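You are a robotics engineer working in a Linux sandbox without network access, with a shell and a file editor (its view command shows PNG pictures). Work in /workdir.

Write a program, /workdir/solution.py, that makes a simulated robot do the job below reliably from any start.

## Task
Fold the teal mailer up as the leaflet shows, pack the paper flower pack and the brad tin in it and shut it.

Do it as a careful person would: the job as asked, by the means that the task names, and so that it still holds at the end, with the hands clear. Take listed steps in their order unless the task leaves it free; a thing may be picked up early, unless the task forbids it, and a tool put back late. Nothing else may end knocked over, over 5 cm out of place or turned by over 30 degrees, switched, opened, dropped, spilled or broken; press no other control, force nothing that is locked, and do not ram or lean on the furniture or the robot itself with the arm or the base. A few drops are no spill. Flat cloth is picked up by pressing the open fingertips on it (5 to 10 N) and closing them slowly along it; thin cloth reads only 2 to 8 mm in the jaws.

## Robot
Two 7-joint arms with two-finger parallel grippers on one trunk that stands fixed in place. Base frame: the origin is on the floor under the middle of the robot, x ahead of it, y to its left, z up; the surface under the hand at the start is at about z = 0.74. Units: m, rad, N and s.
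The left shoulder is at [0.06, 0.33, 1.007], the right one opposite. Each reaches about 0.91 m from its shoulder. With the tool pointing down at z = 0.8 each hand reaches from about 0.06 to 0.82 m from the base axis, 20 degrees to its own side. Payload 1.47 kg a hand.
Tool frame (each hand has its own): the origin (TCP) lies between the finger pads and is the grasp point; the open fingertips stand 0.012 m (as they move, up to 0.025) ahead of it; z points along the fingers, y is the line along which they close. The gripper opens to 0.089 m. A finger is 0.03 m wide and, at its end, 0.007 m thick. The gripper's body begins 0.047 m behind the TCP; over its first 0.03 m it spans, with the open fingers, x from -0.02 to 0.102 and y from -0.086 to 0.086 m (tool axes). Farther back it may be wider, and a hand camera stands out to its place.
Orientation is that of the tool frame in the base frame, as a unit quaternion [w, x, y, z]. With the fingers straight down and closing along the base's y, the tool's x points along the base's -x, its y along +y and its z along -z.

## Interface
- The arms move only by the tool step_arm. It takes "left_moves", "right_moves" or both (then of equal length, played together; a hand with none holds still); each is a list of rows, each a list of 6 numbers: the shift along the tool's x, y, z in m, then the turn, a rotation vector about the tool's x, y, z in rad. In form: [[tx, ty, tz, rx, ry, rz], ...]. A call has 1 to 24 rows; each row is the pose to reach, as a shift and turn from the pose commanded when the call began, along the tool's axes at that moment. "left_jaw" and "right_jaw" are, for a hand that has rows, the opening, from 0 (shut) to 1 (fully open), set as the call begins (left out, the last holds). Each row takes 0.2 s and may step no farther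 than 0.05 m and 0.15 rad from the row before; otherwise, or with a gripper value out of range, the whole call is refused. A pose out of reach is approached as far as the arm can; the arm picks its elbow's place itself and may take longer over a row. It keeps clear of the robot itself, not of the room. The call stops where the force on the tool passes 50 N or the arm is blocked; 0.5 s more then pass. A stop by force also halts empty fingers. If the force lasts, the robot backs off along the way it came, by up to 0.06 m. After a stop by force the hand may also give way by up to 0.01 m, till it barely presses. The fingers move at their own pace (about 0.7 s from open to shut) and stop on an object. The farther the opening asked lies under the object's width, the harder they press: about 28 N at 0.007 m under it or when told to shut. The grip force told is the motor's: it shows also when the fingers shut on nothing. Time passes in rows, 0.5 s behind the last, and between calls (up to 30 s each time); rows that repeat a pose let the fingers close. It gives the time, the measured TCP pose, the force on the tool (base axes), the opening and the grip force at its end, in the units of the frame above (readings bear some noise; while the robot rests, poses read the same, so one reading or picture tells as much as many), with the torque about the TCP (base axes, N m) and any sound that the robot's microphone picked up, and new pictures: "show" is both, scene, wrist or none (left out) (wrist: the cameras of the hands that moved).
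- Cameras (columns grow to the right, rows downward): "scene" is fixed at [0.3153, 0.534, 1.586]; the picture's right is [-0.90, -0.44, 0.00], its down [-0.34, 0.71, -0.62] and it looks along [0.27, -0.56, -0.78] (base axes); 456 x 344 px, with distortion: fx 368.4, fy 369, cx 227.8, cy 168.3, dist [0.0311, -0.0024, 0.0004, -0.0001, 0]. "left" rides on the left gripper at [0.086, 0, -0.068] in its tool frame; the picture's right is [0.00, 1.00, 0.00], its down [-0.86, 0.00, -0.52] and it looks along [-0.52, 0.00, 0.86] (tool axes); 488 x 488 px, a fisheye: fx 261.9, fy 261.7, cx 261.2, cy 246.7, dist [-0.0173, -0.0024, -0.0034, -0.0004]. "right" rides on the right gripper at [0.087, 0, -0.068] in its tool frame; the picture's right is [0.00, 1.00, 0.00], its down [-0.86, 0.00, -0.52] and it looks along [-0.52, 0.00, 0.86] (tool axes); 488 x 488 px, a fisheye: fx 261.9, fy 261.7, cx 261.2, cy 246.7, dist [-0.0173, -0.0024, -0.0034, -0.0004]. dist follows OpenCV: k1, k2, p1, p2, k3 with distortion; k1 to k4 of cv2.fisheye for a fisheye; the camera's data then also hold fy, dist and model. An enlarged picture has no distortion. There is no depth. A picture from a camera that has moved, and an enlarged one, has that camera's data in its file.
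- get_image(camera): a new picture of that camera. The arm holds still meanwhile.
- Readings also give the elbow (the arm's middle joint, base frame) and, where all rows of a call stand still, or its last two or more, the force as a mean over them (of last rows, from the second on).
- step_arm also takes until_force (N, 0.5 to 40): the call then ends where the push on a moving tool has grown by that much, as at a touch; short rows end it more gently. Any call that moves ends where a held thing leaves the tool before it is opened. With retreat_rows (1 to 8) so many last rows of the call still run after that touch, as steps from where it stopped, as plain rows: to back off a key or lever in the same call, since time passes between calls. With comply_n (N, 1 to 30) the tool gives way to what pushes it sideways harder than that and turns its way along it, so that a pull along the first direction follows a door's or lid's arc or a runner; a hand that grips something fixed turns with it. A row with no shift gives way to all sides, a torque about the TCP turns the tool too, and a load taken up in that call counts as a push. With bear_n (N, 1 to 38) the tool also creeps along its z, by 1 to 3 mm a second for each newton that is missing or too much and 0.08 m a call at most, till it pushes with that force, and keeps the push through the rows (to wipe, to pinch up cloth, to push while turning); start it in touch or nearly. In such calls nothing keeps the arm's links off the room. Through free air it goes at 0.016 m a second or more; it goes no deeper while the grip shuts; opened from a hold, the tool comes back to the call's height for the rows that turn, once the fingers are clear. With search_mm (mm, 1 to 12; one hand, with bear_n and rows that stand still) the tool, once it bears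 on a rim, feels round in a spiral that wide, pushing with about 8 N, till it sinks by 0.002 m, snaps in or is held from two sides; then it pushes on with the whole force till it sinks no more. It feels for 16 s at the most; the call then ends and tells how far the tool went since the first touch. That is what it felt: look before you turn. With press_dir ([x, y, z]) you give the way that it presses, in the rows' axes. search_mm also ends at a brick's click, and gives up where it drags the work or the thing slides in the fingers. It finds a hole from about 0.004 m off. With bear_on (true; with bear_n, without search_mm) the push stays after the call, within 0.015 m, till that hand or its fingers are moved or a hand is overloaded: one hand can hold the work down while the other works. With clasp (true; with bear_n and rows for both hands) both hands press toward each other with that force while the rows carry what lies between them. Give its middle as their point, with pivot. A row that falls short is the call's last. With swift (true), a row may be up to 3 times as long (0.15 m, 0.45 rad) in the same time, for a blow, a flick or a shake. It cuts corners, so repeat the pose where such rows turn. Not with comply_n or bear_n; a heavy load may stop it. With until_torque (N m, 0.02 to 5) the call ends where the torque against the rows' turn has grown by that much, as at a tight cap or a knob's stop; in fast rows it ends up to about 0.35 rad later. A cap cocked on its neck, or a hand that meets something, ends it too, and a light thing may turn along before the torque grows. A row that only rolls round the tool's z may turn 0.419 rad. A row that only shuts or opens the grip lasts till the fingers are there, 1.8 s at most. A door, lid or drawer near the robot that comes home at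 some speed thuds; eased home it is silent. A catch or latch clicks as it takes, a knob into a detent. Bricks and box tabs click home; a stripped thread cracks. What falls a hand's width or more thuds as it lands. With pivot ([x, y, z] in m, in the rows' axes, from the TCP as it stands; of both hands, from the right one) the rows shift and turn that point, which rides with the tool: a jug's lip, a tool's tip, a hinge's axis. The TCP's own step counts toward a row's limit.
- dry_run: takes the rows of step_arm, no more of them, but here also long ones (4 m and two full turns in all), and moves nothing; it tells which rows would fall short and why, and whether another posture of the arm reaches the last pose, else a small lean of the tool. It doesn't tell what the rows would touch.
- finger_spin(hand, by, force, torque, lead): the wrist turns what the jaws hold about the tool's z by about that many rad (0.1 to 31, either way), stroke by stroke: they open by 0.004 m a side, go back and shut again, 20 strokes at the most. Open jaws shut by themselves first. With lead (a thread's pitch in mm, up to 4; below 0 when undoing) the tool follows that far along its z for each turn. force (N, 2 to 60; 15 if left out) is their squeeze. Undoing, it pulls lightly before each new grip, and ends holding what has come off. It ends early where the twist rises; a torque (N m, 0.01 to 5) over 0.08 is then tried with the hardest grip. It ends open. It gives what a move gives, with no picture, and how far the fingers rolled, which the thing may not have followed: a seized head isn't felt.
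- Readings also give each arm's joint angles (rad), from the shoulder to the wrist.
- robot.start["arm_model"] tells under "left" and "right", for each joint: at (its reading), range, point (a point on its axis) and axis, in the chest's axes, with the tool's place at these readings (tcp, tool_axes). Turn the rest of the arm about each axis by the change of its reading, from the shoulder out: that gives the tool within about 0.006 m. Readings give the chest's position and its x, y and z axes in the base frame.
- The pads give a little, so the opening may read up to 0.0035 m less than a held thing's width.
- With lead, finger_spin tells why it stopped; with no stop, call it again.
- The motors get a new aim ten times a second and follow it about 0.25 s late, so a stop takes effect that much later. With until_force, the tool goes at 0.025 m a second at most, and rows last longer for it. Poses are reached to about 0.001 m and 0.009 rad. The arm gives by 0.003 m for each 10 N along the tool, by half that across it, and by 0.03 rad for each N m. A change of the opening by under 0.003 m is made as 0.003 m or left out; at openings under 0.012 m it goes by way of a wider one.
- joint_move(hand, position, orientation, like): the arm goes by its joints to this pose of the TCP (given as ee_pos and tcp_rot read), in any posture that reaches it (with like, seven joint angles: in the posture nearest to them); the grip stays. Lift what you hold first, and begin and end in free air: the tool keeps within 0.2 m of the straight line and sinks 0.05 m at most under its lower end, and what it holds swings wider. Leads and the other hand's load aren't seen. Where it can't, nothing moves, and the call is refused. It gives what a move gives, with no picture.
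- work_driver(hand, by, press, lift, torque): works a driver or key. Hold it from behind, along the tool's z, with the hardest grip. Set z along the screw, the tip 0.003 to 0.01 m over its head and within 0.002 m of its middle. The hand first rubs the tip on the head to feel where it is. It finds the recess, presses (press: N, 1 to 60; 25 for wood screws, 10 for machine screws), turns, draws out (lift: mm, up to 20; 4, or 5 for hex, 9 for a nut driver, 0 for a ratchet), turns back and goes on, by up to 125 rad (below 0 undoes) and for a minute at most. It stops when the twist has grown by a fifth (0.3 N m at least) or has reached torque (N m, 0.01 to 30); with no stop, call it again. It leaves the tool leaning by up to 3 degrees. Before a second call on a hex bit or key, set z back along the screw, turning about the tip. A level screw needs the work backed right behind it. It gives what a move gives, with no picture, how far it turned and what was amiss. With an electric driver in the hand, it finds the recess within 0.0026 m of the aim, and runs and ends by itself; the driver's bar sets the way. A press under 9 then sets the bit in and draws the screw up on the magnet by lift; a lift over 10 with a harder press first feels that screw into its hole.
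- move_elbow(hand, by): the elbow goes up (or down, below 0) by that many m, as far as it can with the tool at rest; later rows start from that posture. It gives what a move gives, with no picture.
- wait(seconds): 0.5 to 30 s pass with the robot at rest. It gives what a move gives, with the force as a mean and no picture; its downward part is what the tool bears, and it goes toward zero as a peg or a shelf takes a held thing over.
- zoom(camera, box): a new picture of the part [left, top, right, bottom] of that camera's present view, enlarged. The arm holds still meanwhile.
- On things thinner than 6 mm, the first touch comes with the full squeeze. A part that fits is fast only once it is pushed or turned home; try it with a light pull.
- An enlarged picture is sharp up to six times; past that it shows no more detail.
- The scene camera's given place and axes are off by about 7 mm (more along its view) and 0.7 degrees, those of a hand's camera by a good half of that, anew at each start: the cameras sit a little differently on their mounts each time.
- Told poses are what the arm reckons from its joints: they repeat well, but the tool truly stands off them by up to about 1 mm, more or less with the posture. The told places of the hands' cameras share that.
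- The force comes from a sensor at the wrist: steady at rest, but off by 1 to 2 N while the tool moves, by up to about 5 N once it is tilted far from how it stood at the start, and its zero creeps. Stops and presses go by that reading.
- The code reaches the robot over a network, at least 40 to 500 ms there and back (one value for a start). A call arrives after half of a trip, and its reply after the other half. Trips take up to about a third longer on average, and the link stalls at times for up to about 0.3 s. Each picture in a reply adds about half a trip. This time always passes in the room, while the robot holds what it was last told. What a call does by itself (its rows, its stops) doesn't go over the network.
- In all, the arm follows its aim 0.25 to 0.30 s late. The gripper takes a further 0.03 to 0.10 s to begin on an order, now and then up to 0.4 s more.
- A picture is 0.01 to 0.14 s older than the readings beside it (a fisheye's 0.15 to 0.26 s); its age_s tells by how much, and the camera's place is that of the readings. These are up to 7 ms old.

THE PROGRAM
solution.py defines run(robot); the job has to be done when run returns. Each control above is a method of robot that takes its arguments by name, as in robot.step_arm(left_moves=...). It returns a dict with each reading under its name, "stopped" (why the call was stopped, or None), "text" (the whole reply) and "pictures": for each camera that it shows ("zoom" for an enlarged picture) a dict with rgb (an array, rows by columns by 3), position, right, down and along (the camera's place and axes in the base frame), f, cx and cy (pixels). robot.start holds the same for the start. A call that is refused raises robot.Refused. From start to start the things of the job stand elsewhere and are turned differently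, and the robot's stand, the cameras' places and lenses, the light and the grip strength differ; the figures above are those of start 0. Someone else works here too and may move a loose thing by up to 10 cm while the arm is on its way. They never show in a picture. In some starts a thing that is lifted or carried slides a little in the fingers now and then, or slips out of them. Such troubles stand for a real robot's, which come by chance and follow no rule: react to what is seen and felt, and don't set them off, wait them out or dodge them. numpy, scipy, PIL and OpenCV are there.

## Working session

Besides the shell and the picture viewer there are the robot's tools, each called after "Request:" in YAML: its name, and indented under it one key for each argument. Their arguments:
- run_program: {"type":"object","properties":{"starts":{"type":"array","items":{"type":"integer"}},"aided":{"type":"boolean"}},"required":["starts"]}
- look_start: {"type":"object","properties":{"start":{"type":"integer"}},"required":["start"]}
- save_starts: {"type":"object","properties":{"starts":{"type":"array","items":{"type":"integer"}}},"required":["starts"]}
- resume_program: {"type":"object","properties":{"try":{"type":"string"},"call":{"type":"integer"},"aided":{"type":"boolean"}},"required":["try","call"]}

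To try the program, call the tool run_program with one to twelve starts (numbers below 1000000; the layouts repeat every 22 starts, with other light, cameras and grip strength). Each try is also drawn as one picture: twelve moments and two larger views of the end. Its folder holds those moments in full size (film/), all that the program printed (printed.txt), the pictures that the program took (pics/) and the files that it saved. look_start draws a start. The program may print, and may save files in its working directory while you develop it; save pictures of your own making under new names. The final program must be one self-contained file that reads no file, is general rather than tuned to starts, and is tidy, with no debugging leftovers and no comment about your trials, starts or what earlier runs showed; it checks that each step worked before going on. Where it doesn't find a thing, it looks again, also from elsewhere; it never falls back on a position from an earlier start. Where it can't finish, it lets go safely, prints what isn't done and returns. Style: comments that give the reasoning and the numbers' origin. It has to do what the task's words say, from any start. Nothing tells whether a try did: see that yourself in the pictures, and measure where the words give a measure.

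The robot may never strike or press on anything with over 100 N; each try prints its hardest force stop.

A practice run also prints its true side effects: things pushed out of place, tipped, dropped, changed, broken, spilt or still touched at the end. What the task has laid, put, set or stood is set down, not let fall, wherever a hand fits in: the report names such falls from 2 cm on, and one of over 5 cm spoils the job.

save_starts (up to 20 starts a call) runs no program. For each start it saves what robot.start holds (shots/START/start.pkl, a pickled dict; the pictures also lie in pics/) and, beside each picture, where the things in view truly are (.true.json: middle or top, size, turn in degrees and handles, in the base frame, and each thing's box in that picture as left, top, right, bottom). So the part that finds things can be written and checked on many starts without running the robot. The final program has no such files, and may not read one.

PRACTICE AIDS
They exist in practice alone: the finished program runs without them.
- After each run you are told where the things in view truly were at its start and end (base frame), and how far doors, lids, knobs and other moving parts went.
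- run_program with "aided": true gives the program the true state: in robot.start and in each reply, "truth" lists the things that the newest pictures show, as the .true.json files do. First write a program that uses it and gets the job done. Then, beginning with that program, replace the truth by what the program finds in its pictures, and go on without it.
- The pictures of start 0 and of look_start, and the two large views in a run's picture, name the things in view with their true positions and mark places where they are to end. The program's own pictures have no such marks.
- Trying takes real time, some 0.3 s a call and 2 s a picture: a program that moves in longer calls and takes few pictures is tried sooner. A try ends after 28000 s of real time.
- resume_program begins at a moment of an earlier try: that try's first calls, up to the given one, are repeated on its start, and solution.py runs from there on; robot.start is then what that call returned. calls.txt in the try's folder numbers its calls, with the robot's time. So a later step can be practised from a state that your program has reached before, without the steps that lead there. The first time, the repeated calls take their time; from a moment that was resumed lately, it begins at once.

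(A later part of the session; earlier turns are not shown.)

```bash
cd /workdir && cat w/s5_task.py
```

```text
# ---------------------------------------------------------------------------------------------
# The job
# ---------------------------------------------------------------------------------------------

TRIES = 4
TABLE_Z = 740               # as the task gives it
WALLS = ("front wall", "back wall")
LID_PARTS = ("lid", "flap", "left wing", "right wing")


def ears(hand):
    return f"{hand} front ear", f"{hand} back ear"


def strip(hand):
    return f"{hand} outer wall", f"{hand} wall top", f"{hand} inner wall"


class Job:
    def __init__(self, robot):
        self.arms = Arms(robot)
        self.mounts = {hand: np.zeros(6) for hand in HANDS}
        self.shape = None
        self.edge = None
        self.laden = None       # the hand that carries a thing
        # Side by side, each clear of the wings (|v| 74) and of the fingers that set the next down.
        self.things = [Thing("paper flower pack", 75, 46, pink, 0, 41),
                       Thing("brad tin", 49, 49, gold, 0.86, -18)]

    def steps(self):
        """In order: what is to be done, how, the joints that it moves and what shows it done."""
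        def over(angle, *joints):
            return lambda: all(self.shape[joint] > angle for joint in joints)

        yield "front wall up", self.raise_front_wall, WALLS[:1], over(45, "front wall")
        yield "back wall up", self.raise_back_wall, ("pitch",) + WALLS, self.back_wall_stands
        for hand in HANDS:
            yield (f"{hand} ears in", lambda: self.fold_ears(hand), WALLS + ears(hand),
                   over(84, *ears(hand)))
        for hand in HANDS[::-1]:
            yield (f"{hand} side wall locked", lambda: self.fold_side(hand), WALLS + strip(hand),
                   over(78, *WALLS, strip(hand)[0]))
        for thing in self.things:
            yield f"{thing.name} packed", lambda: self.pack(thing), (), lambda: self.packed(thing)
        yield "flap creased", self.crease_flap, LID_PARTS, over(35, "flap")
        yield "flap tucked in", self.tuck_flap, LID_PARTS, over(58, "lid", "flap")
        yield "lid shut", self.shut_lid, LID_PARTS, over(82, "lid", "flap")

    def run(self):
        self.survey()
        for name, action, joints, done in self.steps():
            for _ in range(TRIES):
                try:
                    action()
                except Miss as miss:
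                    print(f"{name}: {miss}")
                    self.let_go()
                self.look(joints)
                if done():
                    break
            else:
                raise Failure(name)

    # -- Moves in the mailer's frame --------------------------------------------------------

    def move(self, paths, **options):
        frame = frame_of(self.shape)
        self.arms.move({hand: [frame @ pose for pose in path] for hand, path in paths.items()},
                       **options)

    def travel(self, goals, posture, jaws):
        frame = frame_of(self.shape)
        self.arms.travel({hand: frame @ pose for hand, pose in goals.items()}, posture, jaws)

    def pinch(self, hand, pose, posture, jaws=30, standoff=60, thickness=CARD):
        """Slide open fingers over card, ready to stop if they meet its edge, and shut them."""
        self.travel({hand: backed(pose, standoff)}, posture, jaws)
        self.move({hand: [pose]}, until_force=8)
        self.arms.set_jaws({hand: 0})
        self.check_gap(hand, thickness)

    def check_gap(self, hand, width, tolerance=1.7):
        if abs(self.arms.gap(hand) - width) > tolerance:
            raise Miss(f"the {hand} jaws hold {self.arms.gap(hand):.1f} mm instead of {width}")

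    def unpinch(self, hand, standoff=70):
        self.arms.set_jaws({hand: max(24, self.arms.gap(hand) + 14)}, dwell=1)
        self.arms.move({hand: [backed(self.arms.aim[hand], standoff)]}, step=20)

    def pin(self, hand, point, axes, posture, force):
        """Hold flat card down with the shut tip, till the hand is next moved."""
        self.travel({hand: tool(point + 40 * Z, axes)}, posture, 0)
        self.move({hand: [tool(point + 12 * Z, axes)]}, step=8)
        self.arms.touch(hand, frame_of(self.shape) @ tool(point - 6 * Z, axes))
        self.arms.move({hand: [self.arms.aim[hand]]}, dwell=4, bear_n=force, bear_on=True,
                       press_dir=(-self.arms.aim[hand][2, :3]).tolist())
        self.arms.resync(hand)

    def unpin(self, hand, way_out):
        self.lift_off(hand, 32)
        self.move({hand: way_out})

    def lift_off(self, hand, height=40):
        self.arms.move({hand: [shift(z=height) @ self.arms.aim[hand]]}, step=15)
        self.arms.resync(hand)

    def let_go(self):
        """Set down what is carried, open each hand and draw it back along its fingers."""
        for hand in HANDS:
            if self.arms.tcp(hand)[2, 3] < CROSSING + 60:
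                try:
                    if hand == self.laden and self.arms.gap(hand) > 42:
                        self.laden = None
                        self.arms.touch(hand, shift(z=-100) @ self.arms.aim[hand])
                    self.unpinch(hand)
                except Miss as miss:
                    print(f"letting go: {miss}")

    # -- Looking ------------------------------------------------------------------------------

    def views(self, hands=HANDS):
        return [View(hand, self.arms.robot.get_image(camera=hand)["pictures"][hand],
                     self.mounts[hand]) for hand in hands]

    def views_from(self, goals, posture):
        """A picture bears its camera's place, so it also serves where the hand has stopped short."""
        try:
            self.arms.travel(goals, posture, WIDE_OPEN)
        except Miss as miss:
            print(f"on the way to look: {miss}")
        return self.views(goals)

    def survey(self):
        """Find the blank and the table's edge.  The blank's known outline, seen from two
        directions, also shows how each camera sits on its mount."""
        for x, y in ((530, 180), (600, 200), (480, 140)):
            top = self.views_from({hand: survey_pose(hand, x, y) for hand in HANDS}, "down")
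            self.shape = find_blank(top, TABLE_Z)
            if self.shape is None:
                continue
            sides = self.views_from({hand: viewpoint(hand) for hand in HANDS}, "side")
            self.mounts = {hand: np.zeros(6) for hand in HANDS}
            self.shape, match = fine_fit(top + sides, self.shape, (), self.mounts)
            self.edge = find_table_edge(top, self.shape)
            if match > 0.6 and self.edge is not None:
                for thing in self.things:
                    thing.place = thing.find(top, TABLE_Z, self.edge)
                return
        raise Failure("the flat mailer found")

    def look(self, joints):
        """With both hands free: the mailer's place and these of its joints."""
        for place in ((510, 200, 930), (540, 260, 1010)):
            views = self.views_from({hand: viewpoint(hand, *place) for hand in HANDS}, "side")
            shape, match = fine_fit(views, rough_fit(views, self.shape, joints), joints)
            if match > 0.6:
                self.shape = shape
                return
        raise Failure("the mailer found again")

    def check_back_wall(self):
        """The strip's back edge passes between the wing and the ear's corner only while the back
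        wall stands within about 2.5 degrees of 88."""
        self.shape, _ = fine_fit(self.views(), self.shape, WALLS[1:])
        if not 85.5 < self.shape["back wall"] < 91:
            raise Miss(f"the back wall stands at {self.shape['back wall']:.0f} degrees")

    # -- Where the work is done -------------------------------------------------------------

    def station(self, name):
        """Square to the robot on its middle line: with the front wall over the table's edge, near
        enough to reach across the lid, or far enough out for the hands to pass the trunk."""
        x = {"edge": self.edge + FLOOR_U + 16,
             "swing": 450,
             "fold": max(495, self.edge + 75)}[name]
        return {"x": x, "y": 0.0, "yaw": 0.0}

    def way_to(self, place):
        """Shapes along the straight way from where the mailer is."""
        return [{**self.shape, **{name: (1 - k) * self.shape[name] + k * place[name]
                                  for name in PLACE}} for k in np.linspace(0, 1, 9)]

    def is_at(self, place, limits=(6, 20, 4)):
        return all(abs(self.shape[name] - place[name]) < limit for name, limit in zip(PLACE, limits))

    # -- The things ---------------------------------------------------------------------------

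    def spot_for(self, thing, shapes):
        """The nearest place where a thing is clear of the blank in all these shapes, and of the
        hands, which roll the sides low over the table up to 50 beyond the mailer's middle."""
        side = SIDE[thing.hand]
        spots = np.array([thing.place[:2]] + [(x, side * y) for x in range(600, 700, 10)
                                               for y in range(240, 500, 10)])
        margin = thing.length / 2 + 20
        clear = (spots[:, 0] > self.station("fold")["x"] + 50 + margin) & (np.abs(spots[:, 1]) > 235)
        clear &= np.linalg.norm(spots - (60, side * 330), axis=1) < 640
        for shape in shapes:
            clear &= distance_to_blank(shape, spots) > margin
        if not clear.any():
            raise Failure(f"room found for the {thing.name}")
        return min(spots[clear], key=lambda spot: np.linalg.norm(spot - thing.place[:2]))

    def search(self, thing):
        """Look down on the table from one place after another."""
        for x, y in ((600, 330), (600, -330), (520, 450), (520, -450), (460, 170), (460, -170)):
            hand = "left" if y > 0 else "right"
            views = self.views_from({hand: rigid(facing(Z, X), (x, y, 1040))}, "far")
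            thing.place = thing.find(views, TABLE_Z, self.edge)
            self.arms.park([hand])
            if thing.place is not None:
                return
        raise Failure(f"the {thing.name} found")

    def pick(self, thing):
        """Hover over a thing till a picture finds it where the hand is, then take it."""
        hand = thing.hand
        # Of the two ways round, the one that keeps the wrist's last joint off its limit.
        heading = SIDE[hand] * 60
        if thing.oblong:
            heading = SIDE[hand] * 120 + wrap(thing.place[2] - SIDE[hand] * 120, 180)
        place = vec(*thing.place[:2], heading)
        self.arms.travel({hand: thing_grip(*place, TABLE_Z + 110, thing.width)}, "down", WIDE_OPEN)
        for _ in range(TRIES):
            thing.place = thing.find(self.views([hand]), TABLE_Z, self.edge)
            if thing.place is None:
                raise Miss(f"the {thing.name} isn't where it was")
            change = thing.place - place
            change[2] = wrap(change[2], 180) * thing.oblong
            place += change
            self.arms.move({hand: [thing_grip(*place, TABLE_Z + 45, thing.width)]}, dwell=1)
            if np.abs(change).max() < 3 and _ > 0:
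                break
        self.arms.move({hand: [thing_grip(*place, TABLE_Z, thing.width)]}, until_force=5,
                       jaws={hand: thing.width + 26})
        self.arms.set_jaws({hand: thing.width - 8})
        self.check_gap(hand, thing.width, 3.5)
        thing.place, self.laden = place, hand
        return hand

    def carry_thing(self, hand, thing, place, lift):
        """Up to `lift` over the table, and across to a place."""
        self.arms.move({hand: [thing_grip(*between, TABLE_Z + lift, thing.width)
                               for between in np.linspace(thing.place, place, 6)]}, step=20)
        self.check_gap(hand, thing.width, 3.5)
        thing.place = place

    def set_down(self, hand, thing, z):
        """By touch, since the thing may have slid down in the fingers."""
        try:
            self.arms.move({hand: [thing_grip(*thing.place, z + 4, thing.width)]}, until_force=3)
            self.arms.touch(hand, thing_grip(*thing.place, z - 4, thing.width))
        except Miss:
            if self.arms.tcp(hand)[2, 3] > z + TIP + 20:
                raise
        self.arms.set_jaws({hand: thing.width + 5})
        self.laden = None

    def set_aside(self, thing, shapes):
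        """Move a thing out of the way, if it is in it."""
        if thing.place is None:
            self.search(thing)
        if np.array_equal(self.spot_for(thing, shapes), thing.place[:2]):
            return
        hand = self.pick(thing)
        self.carry_thing(hand, thing, vec(*self.spot_for(thing, shapes), SIDE[hand] * 60), 9)
        self.set_down(hand, thing, TABLE_Z)
        self.lift_off(hand)

    def in_tray(self, u, v, heading=0):
        return vec(*apply(frame_of(self.shape), (u, v, 0))[:2], self.shape["yaw"] + heading)

    def place_in_tray(self, thing):
        """A thing's u and v, or None if it is not known to be in the mailer."""
        if thing.place is not None:
            u, v, _ = apply(np.linalg.inv(frame_of(self.shape)), (*thing.place[:2], 0))
            if abs(u) < FLOOR_U and abs(v) < FLOOR_V:
                return u, v
        return None

    def pack(self, thing):
        """The finger links are too wide to take a thing farther than 18 from the middle, so the
        shut tip pushes it the rest of the way."""
        self.recentre()
        if thing.place is None:
            self.search(thing)
        if self.place_in_tray(thing) is None:
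            hand = self.pick(thing)
            # It stays low as long as it can, where a slip does no harm, and goes round the wing.
            self.carry_thing(hand, thing, self.in_tray(0, SIDE[hand] * 235, SIDE[hand] * 20), 9)
            self.carry_thing(hand, thing, self.in_tray(2, SIDE[hand] * 150, SIDE[hand] * 10), 9)
            self.carry_thing(hand, thing, self.in_tray(2, np.clip(thing.slot, -18, 18)), WALL + 12)
            self.set_down(hand, thing, TABLE_Z + CARD)
            self.lift_off(hand, WALL + 15)
        else:
            hand = thing.hand
            self.travel({hand: thing_grip(2, 0, 0, WALL + 20, 0)}, "down", 0)
        if not self.in_slot(thing):
            u, v = self.place_in_tray(thing)
            way = np.sign(thing.slot)

            def behind(centre, z):
                return thing_grip(u, centre - way * (thing.width / 2 + FINGER_THICKNESS), 0, z, 0)

            self.move({hand: [behind(v - 7 * way, WALL)]}, jaws={hand: 0}, dwell=2)
            self.move({hand: [behind(v - 7 * way, CARD), behind(thing.slot, CARD)]}, until_force=6)
            self.move({hand: [behind(thing.slot - 4 * way, z) for z in (CARD, WALL + 20)]}, step=20)

    def in_slot(self, thing):
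        place = self.place_in_tray(thing)
        return place is not None and np.sign(thing.slot) * (thing.slot - place[1]) < 6

    def packed(self, thing):
        """Look into the mailer from just over the top of its upright flap."""
        hand = "left" if thing.slot > 0 else "right"
< truncated lines 317-319 >
...d])
        return self.in_slot(thing)

    # -- Front and back wall ----------------------------------------------------------------

    def bring_to_edge(self):
        """Friction alone doesn't move the blank truly, so two shut tips, down on the table, cage
        it by opposite corners and carry it."""
        way = self.way_to(self.station("edge"))
        for thing in self.things:
            self.set_aside(thing, way + [{**self.shape, **self.station("fold")}])
        self.look(())
        way = self.way_to(self.station("edge"))

        def corners(end, clearance, heights):
            return {hand: corner_pose(hand, end * SIDE[hand], clearance, heights[hand])
                    for hand in HANDS}

        def level(z):
            return dict.fromkeys(HANDS, z)

        def strain(end):
            tips = {hand: (frame_of(self.shape) @ pose)[:2, 3]
                    for hand, pose in corners(end, 6, level(0)).items()}
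            return max(np.linalg.norm(tip - (60, SIDE[hand] * 330))
                       + 1000 * (tip[0] < self.edge + 5) for hand, tip in tips.items())

        def go(clearance, heights, **options):
            self.move({hand: [pose] for hand, pose in corners(end, clearance, heights).items()},
                      **options)

        end = min((1, -1), key=strain)
        self.travel(corners(end, 6, level(40)), "far", 0)
        go(6, level(7), until_force=5)
        # The arms stand off their told places by up to 1, so each feels for the table itself.
        heights = {}
        for hand, pose in corners(end, 6, level(-6)).items():
            self.arms.touch(hand, frame_of(self.shape) @ pose)
            heights[hand] = apply(self.arms.tcp(hand), TIP * Z)[2] - TABLE_Z - 0.3
            if heights[hand] > CARD / 2:
                raise Miss(f"the {hand} hand has come down on the card")
            self.lift_off(hand, 7)
        go(6, heights, step=4)
        # Squeezed, the card would slip under a tip: the cage has play till it has come to rest.
        go(2, heights, step=3)
        self.arms.move({hand: [frame_of(shape) @ pose for shape in way]
                        for hand, pose in corners(end, 2, heights).items()}, step=5)
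        self.shape = way[-1]
        go(1, heights, step=1)
        go(3, level(30), step=10)
        self.look(())

    def raise_front_wall(self):
        """The right hand pins the floor.  The left one scoops up the overhanging wall, pinches it
        and bends it as far as its flat ears allow."""
        if not self.is_at(self.station("edge")):
            self.bring_to_edge()
        if not self.is_at(self.station("edge")):
            raise Miss("the blank isn't at the table's edge")
        pin_axes = tilted("right", 15, X)
        self.pin("right", vec(15, -45, CARD), pin_axes, "far", 22)
        below = shift(z=-8) @ scoop("left", 0, 50)
        self.travel({"left": shift(-25, 0, 70) @ below}, "fork", 50)
        self.move({"left": [shift(x=-25) @ below, below]}, until_force=6)
        self.move({"left": [scoop("left", fold, 50) for fold in sweep(0, 45, 5)]}, step=6)
        for gap in (36, 22, 10):
            self.move({"left": [scoop("left", 45, gap)]}, jaws={"left": gap}, dwell=1)
        self.move({"left": [scoop("left", 45, CARD)]}, jaws={"left": 0}, dwell=3)
        self.check_gap("left", CARD)
        self.move({"left": [wall_grip("left", fold, **FORK) for fold in sweep(45, 90, 7)]})
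        # The arms give a little under the scoop's thrust; a new grip takes that strain out.
        for gap in (13, 0):
            self.arms.set_jaws({"left": gap})
        self.unpin("right", [tool(vec(15, -200, 120), pin_axes)])
        self.move({"left": [wall_grip("left", fold, **FORK)
                            for fold in np.r_[sweep(90, 125, 7), sweep(125, 90, 7)]]})
        self.release_front_wall("left", FORK, "swing")

    def grip_front_wall(self, hand, grip, posture):
        fold, pitch = self.shape["front wall"], self.shape["pitch"]
        self.pinch(hand, wall_grip(hand, fold, pitch=pitch, **grip), posture, 36, 80)
        self.move({hand: [wall_grip(hand, fold + k * (90 - fold), pitch=(1 - k) * pitch, **grip)
                          for k in np.linspace(0, 1, 8)]}, step=15)
        self.shape.update({"front wall": 90, "pitch": 0})

    def carry(self, hand, grip, station):
        self.shape.update(self.station(station))
        self.move({hand: [wall_grip(hand, 90, **grip)]}, step=10)

    def release_front_wall(self, hand, grip, station):
        """Ease the wall back to where it rests, so that it doesn't snap from the fingers."""
        self.carry(hand, grip, station)
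        self.move({hand: [wall_grip(hand, fold, **grip) for fold in sweep(90, 70, 7)]})
        self.unpinch(hand)
        self.shape["front wall"] = 68

    def recentre(self):
        """Bring the mailer back, if it has been moved after its walls were locked."""
        if not self.is_at(self.station("fold"), (15, 25, 8)):
            self.grip_front_wall("right", VISE, "vise")
            self.carry("right", VISE, "fold")
            self.unpinch("right")
            self.look(())

    def raise_back_wall(self):
        """With the flap pinned, the floor is swung over onto the lid by its front wall, which
        unfolds meanwhile to spare the wrist.  Bent by 143, the back wall then rests at about 65.
        The swing needs the elbow far out, and the room has space for that on the left."""
        self.grip_front_wall("left", SWING, "swing")
        self.carry("left", SWING, "swing")
        pin_axes = tilted("right", 15, -Y)
        self.pin("right", vec(248, -35, CARD), pin_axes, "far", 12)

        def swing(first, last):
            self.move({"left": [wall_grip("left", 90 - 58 * pitch / 140, pitch=pitch, **SWING)
                                for pitch in sweep(first, last, 5)]}, step=15)

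        swing(0, 143)
        swing(143, 80)
        self.unpin("right", [tool(vec(*point), pin_axes)
                             for point in ((248, -200, 60), (100, -260, 150))])
        swing(80, 0)
        self.shape["back wall"] = 65
        self.release_front_wall("left", SWING, "fold")

    def back_wall_stands(self):
        return self.shape["back wall"] > 50 and abs(self.shape["pitch"]) < 5

    # -- Ears and sides -----------------------------------------------------------------------

    def fold_ears(self, hand):
        """Each ear is swept almost onto its wall, from where it springs back to about 95."""
        holder = OTHER[hand]
        self.grip_front_wall(holder, VISE, "vise")
        self.carry(holder, VISE, "fold")
        self.travel({hand: ear_pose(hand, 95, 180, 60)}, "side", 0)
        for end, u, most in ((1, 95, 170), (-1, -75, 165)):
            self.move({hand: [ear_pose(hand, u, 170), ear_pose(hand, u, 122)]}, step=12)
            self.move({hand: [ear_push(hand, end, fold) for fold in sweep(-10, most, 9)]}, step=8)
            self.move({hand: [ear_push(hand, end, fold) for fold in sweep(most, 70, 12)]
                       + [ear_pose(hand, end * 25, 170, 45)]}, step=15)
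        self.shape.update({"back wall": 62, **dict.fromkeys(ears(hand), 95)})
        self.release_front_wall(holder, VISE, "fold")

    def square_walls(self, hand):
        """This hand rights the back wall and wedges both walls; the other one then leaves the
        front wall and pinches the far ears together, which holds the walls up."""
        holder = OTHER[hand]
        self.grip_front_wall(holder, VISE, "vise")
        self.carry(holder, VISE, "fold")
        lean = 90 - self.shape["back wall"]
        self.travel({hand: shift(x=-20) @ wedge_pose(hand, lean, 100)}, "down", 0)
        self.move({hand: [wedge_pose(hand, lean, 66)]}, until_force=6)
        wedged = shift(z=-2) @ wedge_pose(hand, 1.5, rock=4.5)
        self.move({hand: [wedge_pose(hand, angle) for angle in sweep(lean, 1.5, 5)] + [wedged]},
                  step=3)
        self.unpinch(holder, 80)
        self.pinch(holder, side_grip(holder), "down", 40, 80)
        self.move({hand: [shift(z=32) @ wedged, shift(-20, 80 * SIDE[hand], 72) @ wedged]}, step=20)
        self.shape.update(dict.fromkeys(WALLS, 88))
        self.arms.travel({hand: viewpoint(hand)}, "side", WIDE_OPEN)
        self.check_back_wall()

    def fold_side(self, hand):
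        holder = OTHER[hand]
        self.arms.heard = ""
        first = self.shape[strip(holder)[0]] < 78
        if first:
            self.square_walls(hand)
        else:
            self.recentre()
            self.pinch(holder, side_grip(holder), "down", 30, 80, TOP + CARD)

        def tipped(lift):
            """The holder tips the mailer about its own side, to make room under the strip."""
            return turn(X, SIDE[hand] * lift, (0, SIDE[holder] * FLOOR_V, 0)) @ side_grip(holder)

        under = shift(z=-14) @ strip_push(hand, 15, 0, 45, 62, 15)
        self.travel({hand: shift(0, SIDE[hand] * 50, 84) @ under}, "roll", ROLL_GAP)
        self.move({holder: [tipped(lift) for lift in (5, 10, 15)]})
        self.move({hand: [shift(y=SIDE[hand] * 45) @ under, under]}, step=12)
        shares = np.linspace(0, 1, 11)
        self.move({holder: [tipped(15 * (1 - k)) for k in shares],
                   hand: [shift(z=-14 * (1 - k)) @ strip_push(hand, 15 + 35 * k, 0, 45, 62, 15 * (1 - k))
                          for k in shares]})
        self.shape[strip(hand)[0]] = 50
        if first:
            self.check_back_wall()

        # The outer wall comes up, then the inner wall goes over till the jaws straddle both.
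        self.move({hand: [strip_push(hand, 50 + 40 * k, 0, 45, 62 - 17 * k) for k in shares]
                   + [strip_push(hand, 90, 45 * k, 45 - 9 * k, 45 - 7 * k) for k in shares]
                   + [strip_push(hand, 90, 45 + 45 * k, 36 - 9 * k, 38 - 8 * k) for k in shares]})
        self.move({hand: [roll_pose(hand, 90.2, z, tilt, ROLL_GAP, -1)
                          for z, tilt in ((44, 24), (34, 14), (24, 4), (8, 0))]}, step=3)
        # Gripped this low, the tabs are squeezed across the floor to their slots.
        for gap in (26, 18, 10, 0):
            self.move({hand: [roll_pose(hand, 90, 8, 0, max(gap + 2, 9), -1)]},
                      jaws={hand: gap}, step=3, dwell=2)
        self.arms.set_jaws({hand: 24}, dwell=1)
        self.lift_off(hand, 70)
        # A press of about 17 N on the wall's top clicks them home.
        self.arms.set_jaws({hand: 0}, dwell=2)
        for depth in (57, 54):
            self.move({hand: [roll_pose(hand, 82, z, 0, 0, 0) for z in (66, depth)]}, step=3)
            self.move({hand: [roll_pose(hand, 85, 90, 0, 0, 0)]}, step=10)
            if self.arms.heard.count("click") >= 2:
                break
        self.unpinch(holder, 80)
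        self.shape.update(dict.fromkeys(strip(hand), 90))

    # -- Lid ----------------------------------------------------------------------------------

    def crease_flap(self):
        """The left hand holds the lid by its wing.  Bent by 100, the flap rests at about 50."""
        self.recentre()
        lid = Lid(self.shape)
        self.pinch("left", lid.wing_grip("left", self.shape["left wing"], lid.lean), "wing")
        self.pinch("right", lid.flap_grip("right", self.shape["flap"]), "flap")
        folds = np.r_[sweep(self.shape["flap"], 100, 7), sweep(100, 52, 7)]
        self.move({"right": [lid.flap_grip("right", fold) for fold in folds]})
        self.unpinch("right")
        self.unpinch("left")
        self.shape["flap"] = 50

    def lower_lid(self, lid):
        """Both hands fold the wings in and lower the lid by them as far as the fingers fit."""
        for hand in HANDS:
            self.pinch(hand, lid.wing_grip(hand, self.shape[hand + " wing"], lid.lean), "wing")
        self.move({hand: [lid.wing_grip(hand, (1 - k) * self.shape[hand + " wing"] + k * 92,
                                        (1 - k) * lid.lean) for k in np.linspace(0, 1, 16)]
                   + [lid.wing_grip(hand, 92, lean) for lean in sweep(0, 54, 5)]
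                   + [lid.wing_grip(hand, 88, 54)] for hand in HANDS})
        self.shape.update({"lid": 53, "left wing": 88, "right wing": 88})

    def leave_wing(self, hand, lid):
        beside = shift(y=3 * SIDE[hand]) @ lid.wing_grip(hand, 88, 54)
        away = shift(y=47 * SIDE[hand]) @ backed(beside, 42)
        self.move({hand: [beside]}, jaws={hand: 22}, dwell=1)
        self.move({hand: [backed(beside, 42), away, shift(z=70) @ away]}, step=12)
        self.arms.resync(hand)

    def tuck_flap(self):
        """Let go now, the lid would spring up again and the flap's 4 N would push the mailer away.
        So the right hand braces both before the left one leaves its wing for the flap."""
        lid = Lid(self.shape)
        wings_out = lid.lean < 35
        if wings_out:
            self.lower_lid(lid)
            self.leave_wing("right", lid)
        braced = lid.brace("right", 56)
        self.travel({"right": shift(25, 0, 40) @ braced}, "side", lid.BRACE_GAP)
        self.move({"right": [shift(5, 0, 12) @ braced, braced]}, step=6)
        # Lean of the lid, and lean, fold and reach for the tip on the flap.  The tip keeps
        # sliding toward the hinge, for then its friction holds the lid up against the brace.
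        # The flap passes over the front wall at a lean of 56 and is inside it from 60 on.
        stages = ((56, 53, 50, 51), (56, 53, 66, 48), (56, 53, 82, 46), (56, 53, 98, 44),
                  (56, 53, 113, 42), (61, 59, 112, 41), (67, 65, 109, 33), (73, 71, 104, 24))
        ready = lid.flap_push("left", *stages[0][1:], clearance=30)
        if wings_out:
            self.leave_wing("left", lid)
            self.move({"left": [ready]}, jaws={"left": 0})
        else:
            self.travel({"left": ready}, "wing", 0)
        self.move({"left": [lid.flap_push("left", *stage[1:]) for stage in stages],
                   "right": [lid.brace("right", stage[0]) for stage in stages]}, step=5)
        clear = lid.flap_push("left", *stages[-1][1:], clearance=30)
        self.move({"left": [clear, shift(0, 120, 60) @ clear]}, step=20)
        self.move({"right": [shift(12, 0, 40) @ lid.brace("right", stages[-1][0])]}, step=8)
        self.shape.update({"lid": 66, "flap": 105})

    def shut_lid(self):
        """Pressed 3 below its place, which is about 10 N, the lid lies on the walls."""
        lid = Lid(self.shape)
        self.travel({"right": shift(z=25) @ lid.press("right", lid.lean)}, "far", 0)
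        self.move({"right": [lid.press("right", lean) for lean in sweep(lid.lean, 90, 6)]
                   + [shift(z=-3) @ lid.press("right", 90)]}, step=3)
        self.lift_off("right", 60)
        self.shape.update({"lid": 180 - self.shape["back wall"], "flap": 90})


def run(robot):
    job = Job(robot)
    try:
        job.run()
    except (Failure, Miss) as trouble:
        job.let_go()
        print(f"Not done: {trouble}, and what comes after it.")
```

```bash
cd /workdir && cat w/s1_core.py w/s2_mailer.py
```

```text
"""Fold the teal mailer, pack the paper flower pack and the brad tin in it and shut it.

The job follows the leaflet: front and back wall up, ears in, side walls up and over till
their tabs click, things in, wings and flap in, lid down.  Folded card springs back to about
0.55 of the angle that it was bent by, so every crease is either bent well past its place or
held there by one hand till the other has locked it.

Every step starts from a look with both wrist cameras, to which a hinged model of the mailer
is fitted, and ends with another look that tells whether the step has to be done again.

Lengths are in mm, angles in degrees, forces in N; a pose is a 4 x 4 matrix.
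"""
import cv2
import numpy as np
from scipy.spatial.transform import Rotation

HANDS = ("left", "right")
SIDE = {"left": 1, "right": -1}
OTHER = {"left": "right", "right": "left"}


class Miss(Exception):
    """A move or a check went wrong; the step may be begun again."""


class Failure(Exception):
    """A step can't be done."""


# ---------------------------------------------------------------------------------------------
# Geometry
# ---------------------------------------------------------------------------------------------

X, Y, Z = np.eye(3)


def sin(degrees):
    return np.sin(np.radians(degrees))


def cos(degrees):
    return np.cos(np.radians(degrees))


def vec(*values):
    return np.array(values, float)


def unit(vectors):
    return vectors / np.linalg.norm(vectors, axis=-1, keepdims=True)


def wrap(degrees, period=360):
    return (degrees + period / 2) % period - period / 2


def rigid(axes, origin):
    pose = np.eye(4)
    pose[:3, :3], pose[:3, 3] = axes, origin
    return pose


def shift(x=0.0, y=0.0, z=0.0):
    return rigid(np.eye(3), (x, y, z))


def turn(axis, degrees, about=(0, 0, 0)):
    """The turn about a unit axis through a point."""
    axes = cv2.Rodrigues(np.radians(degrees) * np.asarray(axis, float))[0]
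    return rigid(axes, about - axes @ about)


def apply(pose, points):
    return np.asarray(points) @ pose[:3, :3].T + pose[:3, 3]


def difference(start, end):
    """Shift and rotation vector (rad) from one pose to another, along the first one's axes."""
    step = np.linalg.inv(start) @ end
    return step[:3, 3], Rotation.from_matrix(step[:3, :3]).as_rotvec()


def moved(pose, offset, rotvec):
    """The inverse of difference."""
    return pose @ rigid(cv2.Rodrigues(np.asarray(rotvec, float))[0], offset)


def sweep(first, last, most):
    """Evenly spaced values from first to last, no more than `most` apart."""
    return np.linspace(first, last, int(np.ceil(abs(last - first) / most)) + 1)


# ---------------------------------------------------------------------------------------------
# Arms
# ---------------------------------------------------------------------------------------------

WIDE_OPEN = 88.8        # the gap that fully open jaws read
ROW_SHIFT = 45          # a row may take 50 mm ...
ROW_TURN = 0.13         # ... and 0.15 rad
ROWS_PER_CALL = 24

# A joint move swings the tool about, so it is made only here, well beside and above the mailer.
PARKING = {hand: vec(430, SIDE[hand] * 280, 1030) for hand in HANDS}
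CROSSING = 910          # the height at which a hand clears all but the upright lid
HOP = 0.5               # rad a joint move; so the tool never sinks by the 50 that forces a detour

# Joint angles at the parking place from which the rows of each kind of work stay inside the
# joint ranges, found with the arm model.  The arms are mirror images, so one set serves both.
POSTURES = {
    "side": [-0.26, -0.19, -0.12, 2.27, 0.85, 1.55, -2.18],
    "down": [0.29, -0.36, -0.13, 2.22, -0.05, 1.28, -1.72],
    "far": [0.17, -0.36, -0.03, 2.22, -0.01, 1.28, 0.2],
    "fork": [0.66, -0.98, -0.48, 2.83, -1.04, 0.64, -0.67],
    "swing": [1.02, -1.03, -1.24, 2.5, 0.25, 0.96, -2.01],
    "vise": [-0.06, -0.15, -0.12, 2.07, -2.66, -0.96, -2.05],
    "roll": [-0.21, 0.02, -0.12, 2.01, -2.43, -1.19, -0.55],
    "wing": [-0.88, -0.41, 0.63, 2.2, 0.64, 1.49, -2.0],
    "flap": [-0.3, -0.1, -0.14, 2.26, 0.94, 1.67, 0.89],
}


def above(pose):
    return shift(z=max(0, CROSSING - pose[2, 3])) @ pose


class Arms:
    """Moves the tools along paths of poses in the base frame."""

    def __init__(self, robot):
        self.robot = robot
        self.reading = robot.start
        self.aim = {hand: self.tcp(hand) for hand in HANDS}
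        self.heard = ""

    def tcp(self, hand):
        w, x, y, z = self.reading[hand + "_tcp_rot"]
        return rigid(Rotation.from_quat([x, y, z, w]).as_matrix(),
                     1000 * np.array(self.reading[hand + "_ee_pos"]))

    def gap(self, hand):
        return 1000 * self.reading[hand + "_finger_gap"]

    def force(self, hand):
        return np.array(self.reading[hand + "_wrist_force"])

    def resync(self, hand, always=False):
        """Rows count from the pose last commanded, which the robot changes after stops and
        presses.  Where the tool bears no load, the measured pose is that pose, give or take
        the 1 mm and 0.009 rad to which poses are reached."""
        offset, rotvec = difference(self.aim[hand], self.tcp(hand))
        if always or np.linalg.norm(offset) > 2 or np.linalg.norm(rotvec) > 0.018:
            self.aim[hand] = self.tcp(hand)

    def move(self, paths, step=ROW_SHIFT, jaws=None, dwell=0, **options):
        """Run the hands through their paths in lockstep, at most `step` per row, and rest for
        `dwell` rows.  `jaws` are gaps.  Raises Miss where a call stops or falls short."""
        rows = self._rows(paths, step, dwell)
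        for first in range(0, len(next(iter(rows.values()))), ROWS_PER_CALL):
            call = dict(options)
            for hand, poses in rows.items():
                part = poses[first:first + ROWS_PER_CALL]
                steps = [difference(self.aim[hand], pose) for pose in part]
                call[hand + "_moves"] = [np.r_[s / 1000, r].tolist() for s, r in steps]
                if jaws and hand in jaws:
                    call[hand + "_jaw"] = float(min(1.0, jaws[hand] / WIDE_OPEN))
                self.aim[hand] = part[-1]
            self._call(self.robot.step_arm, list(rows), **call)

    def _rows(self, paths, step, dwell):
        rows = {hand: [self.aim[hand]] for hand in paths}
        for index in range(max(len(path) for path in paths.values())):
            legs = {hand: difference(rows[hand][-1], path[min(index, len(path) - 1)])
                    for hand, path in paths.items()}
            count = max(max(np.linalg.norm(s) / step, np.linalg.norm(r) / ROW_TURN, 1)
                        for s, r in legs.values())
            count = int(np.ceil(count - 1e-6))
            for hand, (s, r) in legs.items():
                start = rows[hand][-1]
                rows[hand] += [moved(start, s * k / count, r * k / count)
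                               for k in range(1, count + 1)]
        return {hand: poses[1:] + poses[-1:] * dwell for hand, poses in rows.items()}

    def _call(self, control, hands, **arguments):
        try:
            self.reading = control(**arguments)
            lines = self.reading["text"].splitlines()
            self.heard += " ".join(line for line in lines if line.startswith("heard"))
            trouble = self.reading["stopped"] or " ".join(
                line for line in lines if "out of reach" in line)
        except self.robot.Refused as refusal:
            trouble = f"refused: {refusal}"
        if trouble:
            for hand in hands:
                self.resync(hand, always=True)
            raise Miss(trouble)

    def touch(self, hand, pose):
        """Creep toward a pose till the tool meets something."""
        try:
            self.move({hand: [pose]}, step=2, until_force=3)
        except Miss:
            if self.reading["stopped"]:
                return
            raise
        raise Miss(f"the {hand} hand touched nothing")

    def set_jaws(self, jaws, dwell=3):
        self.move({hand: [self.aim[hand]] for hand in jaws}, jaws=jaws, dwell=dwell)

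    def park(self, hands):
        """Lift free hands clear of the work and take them aside."""
        for hand in hands:
            self.resync(hand)
        try:
            self.move({hand: [above(self.aim[hand]), rigid(self.aim[hand][:3, :3], PARKING[hand])]
                       for hand in hands})
        except Miss:
            # Falling short on a joint limit does no harm here, for joint moves make it up.
            if self.reading["stopped"]:
                raise

    def travel(self, goals, posture, jaws):
        """Bring free hands to their goals by way of the parking place and a posture."""
        self.park(goals)
        for hand in goals:
            self._change_posture(hand, np.array(POSTURES[posture]))
        self.move({hand: [above(goal), goal] for hand, goal in goals.items()},
                  jaws=dict.fromkeys(goals, jaws), dwell=1)
        for hand in goals:
            self.resync(hand)

    def _change_posture(self, hand, goal):
        """A long joint move may take any detour, so this one goes straight, in short hops.
        Only where the straight way would dip the tool is the way left to the robot."""
        start = np.array(self.reading[hand + "_joint angles"])
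        shares = sweep(0, 1, HOP / max(HOP, np.abs(goal - start)[:6].max()))[1:]
        way = start + shares[:, None] * (goal - start)
        if min(self._tool_at(hand, angles)[2, 3] for angles in way) < CROSSING + 15:
            way = [goal]
        for angles in way:
            pose = self._tool_at(hand, angles)
            x, y, z, w = Rotation.from_matrix(pose[:3, :3]).as_quat().tolist()
            self.aim[hand] = pose
            self._call(self.robot.joint_move, [hand], hand=hand, like=angles.tolist(),
                       position=(pose[:3, 3] / 1000).tolist(), orientation=[w, x, y, z])
        self.resync(hand)

    def _tool_at(self, hand, angles):
        model = self.robot.start["arm_model"][hand]
        pose = rigid(np.transpose(self.reading["chest axes"]),
                     1000 * np.array(self.reading["chest position"]))
        for angle, at, axis, point in zip(angles, model["at"], model["axis"], model["point"]):
            pose = pose @ turn(unit(vec(*axis)), np.degrees(angle - at), 1000 * vec(*point))
        return pose @ rigid(np.transpose(model["tool_axes"]), 1000 * vec(*model["tcp"]))


# ---------------------------------------------------------------------------------------------
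# The mailer
#
# Its frame stands on the table under the middle of its floor: u (x) points toward the lid and
# v (y) to the left.  The outline is measured from enlarged pictures of the flat blank.
# A "shape" is a dict of the frame's place (x, y, z, yaw), the pitch of the floor about the back
# hinge and the angle by which each panel is folded up from its parent.
# ---------------------------------------------------------------------------------------------

CARD = 2.8                  # thickness; the hinges lie halfway through it
FLOOR_U, FLOOR_V = 53.5, 88.3
WALL = 61                   # height of the walls, from hinge to hinge or edge
WALL_V = 85                 # half the length of the front and back wall
EAR_V = 135                 # outer edge of the flat ears
STRIP_U = 55                # half the width of the strips that make the side walls
TOP = 6.7                   # between outer and inner side wall
LID, LID_V = 104, 77
LID_U = FLOOR_U + WALL      # hinge of the flat lid
FLAP_U = LID_U + LID


class Panel:
    """A rigid piece of card.  `outline` is where it lies in the flat blank, and begins with the
    two ends of its hinge; `folds` numbers the sides that are hinges rather than cut edges."""

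    def __init__(self, name, parent, outline, folds):
        self.name, self.parent = name, parent
        corners = np.c_[np.array(outline, float), np.full(len(outline), CARD / 2)]
        sense = np.sign(np.cross(corners, np.roll(corners, -1, 0))[:, 2].sum())
        self.pivot = corners[0]
        self.axis = sense * unit(corners[1] - corners[0])
        points, tangents, cut, border = [], [], [], []
        for side, (a, b) in enumerate(zip(corners, np.roll(corners, -1, 0))):
            count = int(np.ceil(np.linalg.norm(b - a) / 6))
            points += [a + (b - a) * (k + 0.5) / count for k in range(count)]
            border += [a + (b - a) * k / count for k in range(0, count, 4)]
            tangents += [sense * unit(b - a)] * count
            cut += [side not in folds] * count
        self.points, self.tangents = np.array(points), np.array(tangents)
        self.cut, self.border = np.array(cut), np.array(border)
        self.corner = corners[:, :2].min(0) - 2
        self.raster = np.zeros(np.int32(np.ptp(corners[:, :2], axis=0)[::-1] + 5), np.uint8)
        cv2.fillPoly(self.raster, [np.int32(np.round(corners[:, :2] - self.corner))], 1)

    def covers(self, points):
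        """Which of these points of the flat blank's plane lie on the panel."""
        cells = np.clip(np.round(points[:, :2] - self.corner), 0, vec(*self.raster.shape)[::-1] - 1)
        return self.raster[cells[:, 1].astype(int), cells[:, 0].astype(int)] > 0


def build_panels():
    def both_sides(half):
        """An outline from its left half, which begins at the hinge."""
        return [(half[0][0], -half[0][1])] + half + [(u, -v) for u, v in half[:0:-1]]

    front_edge = -FLOOR_U - WALL
    notch = [(front_edge + 11 * sin(a), 11 * cos(a)) for a in (0, 35, 70)]
    flap_corner = [(249.5 + 25 * sin(a), 48 + 25 * cos(a)) for a in (0, 22, 45, 68, 90)]
    panels = [
        Panel("floor", None, both_sides([(FLOOR_U, FLOOR_V), (-FLOOR_U, FLOOR_V)]), range(4)),
        Panel("front wall", "floor",
              both_sides([(-FLOOR_U, WALL_V), (front_edge, WALL_V)] + notch), (0, 1, 9)),
        Panel("back wall", "floor", both_sides([(FLOOR_U, WALL_V), (LID_U, WALL_V)]), range(4)),
        Panel("lid", "back wall", both_sides([(LID_U, LID_V), (FLAP_U, LID_V)]), range(4)),
        Panel("flap", "lid", both_sides([(FLAP_U, 73)] + flap_corner), (0,)),
    ]
    ear = [(57, WALL_V), (112, WALL_V), (110, 111), (96, EAR_V), (61, EAR_V), (57, EAR_V - 4)]
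    wing = [(LID_U + along, LID_V + out) for along, out in
            ((97, 0), (2, 0), (3, 7), (7, 15), (13, 24), (21, 33), (33, 43), (47, 53), (79, 53))]
    outer, inner = FLOOR_V + WALL, FLOOR_V + WALL + TOP

    def band(v0, u0, v1, u1):
        return [(-u0, v0), (u0, v0), (u1, v1), (-u1, v1)]

    for hand in HANDS:
        for name, parent, outline, folds in (
                ("front ear", "front wall", [(-u, v) for u, v in ear], (0,)),
                ("back ear", "back wall", ear, (0,)),
                ("wing", "lid", wing, (0,)),
                ("outer wall", "floor", band(FLOOR_V, STRIP_U, outer, STRIP_U), (0, 2)),
                ("wall top", f"{hand} outer wall", band(outer, STRIP_U, inner, STRIP_U), (0, 2)),
                ("inner wall", f"{hand} wall top", band(inner, 51, 216, 48), (0,))):
            panels.append(Panel(f"{hand} {name}", parent,
                                [(u, SIDE[hand] * v) for u, v in outline], folds))
    return panels


PANELS = build_panels()
PLACE = ("x", "y", "yaw")


def flat_shape(x, y, z, yaw):
    return {"x": x, "y": y, "z": z, "yaw": yaw, "pitch": 0.0,
            **{panel.name: 0.0 for panel in PANELS[1:]}}


def frame_of(shape):
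    return shift(shape["x"], shape["y"], shape["z"]) @ turn(Z, shape["yaw"])


def panel_poses(shape):
    """For each panel, what takes it from the flat blank to the base frame."""
    poses = {"floor": frame_of(shape) @ turn(Y, shape["pitch"], (FLOOR_U, 0, CARD / 2))}
    for panel in PANELS[1:]:
        poses[panel.name] = poses[panel.parent] @ turn(panel.axis, shape[panel.name], panel.pivot)
    return poses


def distance_to_blank(shape, points):
    """How far points (x, y) are from the flat blank's outline; zero on the blank."""
    local = apply(np.linalg.inv(frame_of(shape)), np.c_[points, np.zeros(len(points))])[:, :2]
    outline = np.vstack([panel.points[:, :2] for panel in PANELS])
    distance = np.linalg.norm(local[:, None] - outline, axis=2).min(1)
    return np.where(np.any([panel.covers(local) for panel in PANELS], 0), 0, distance)
```

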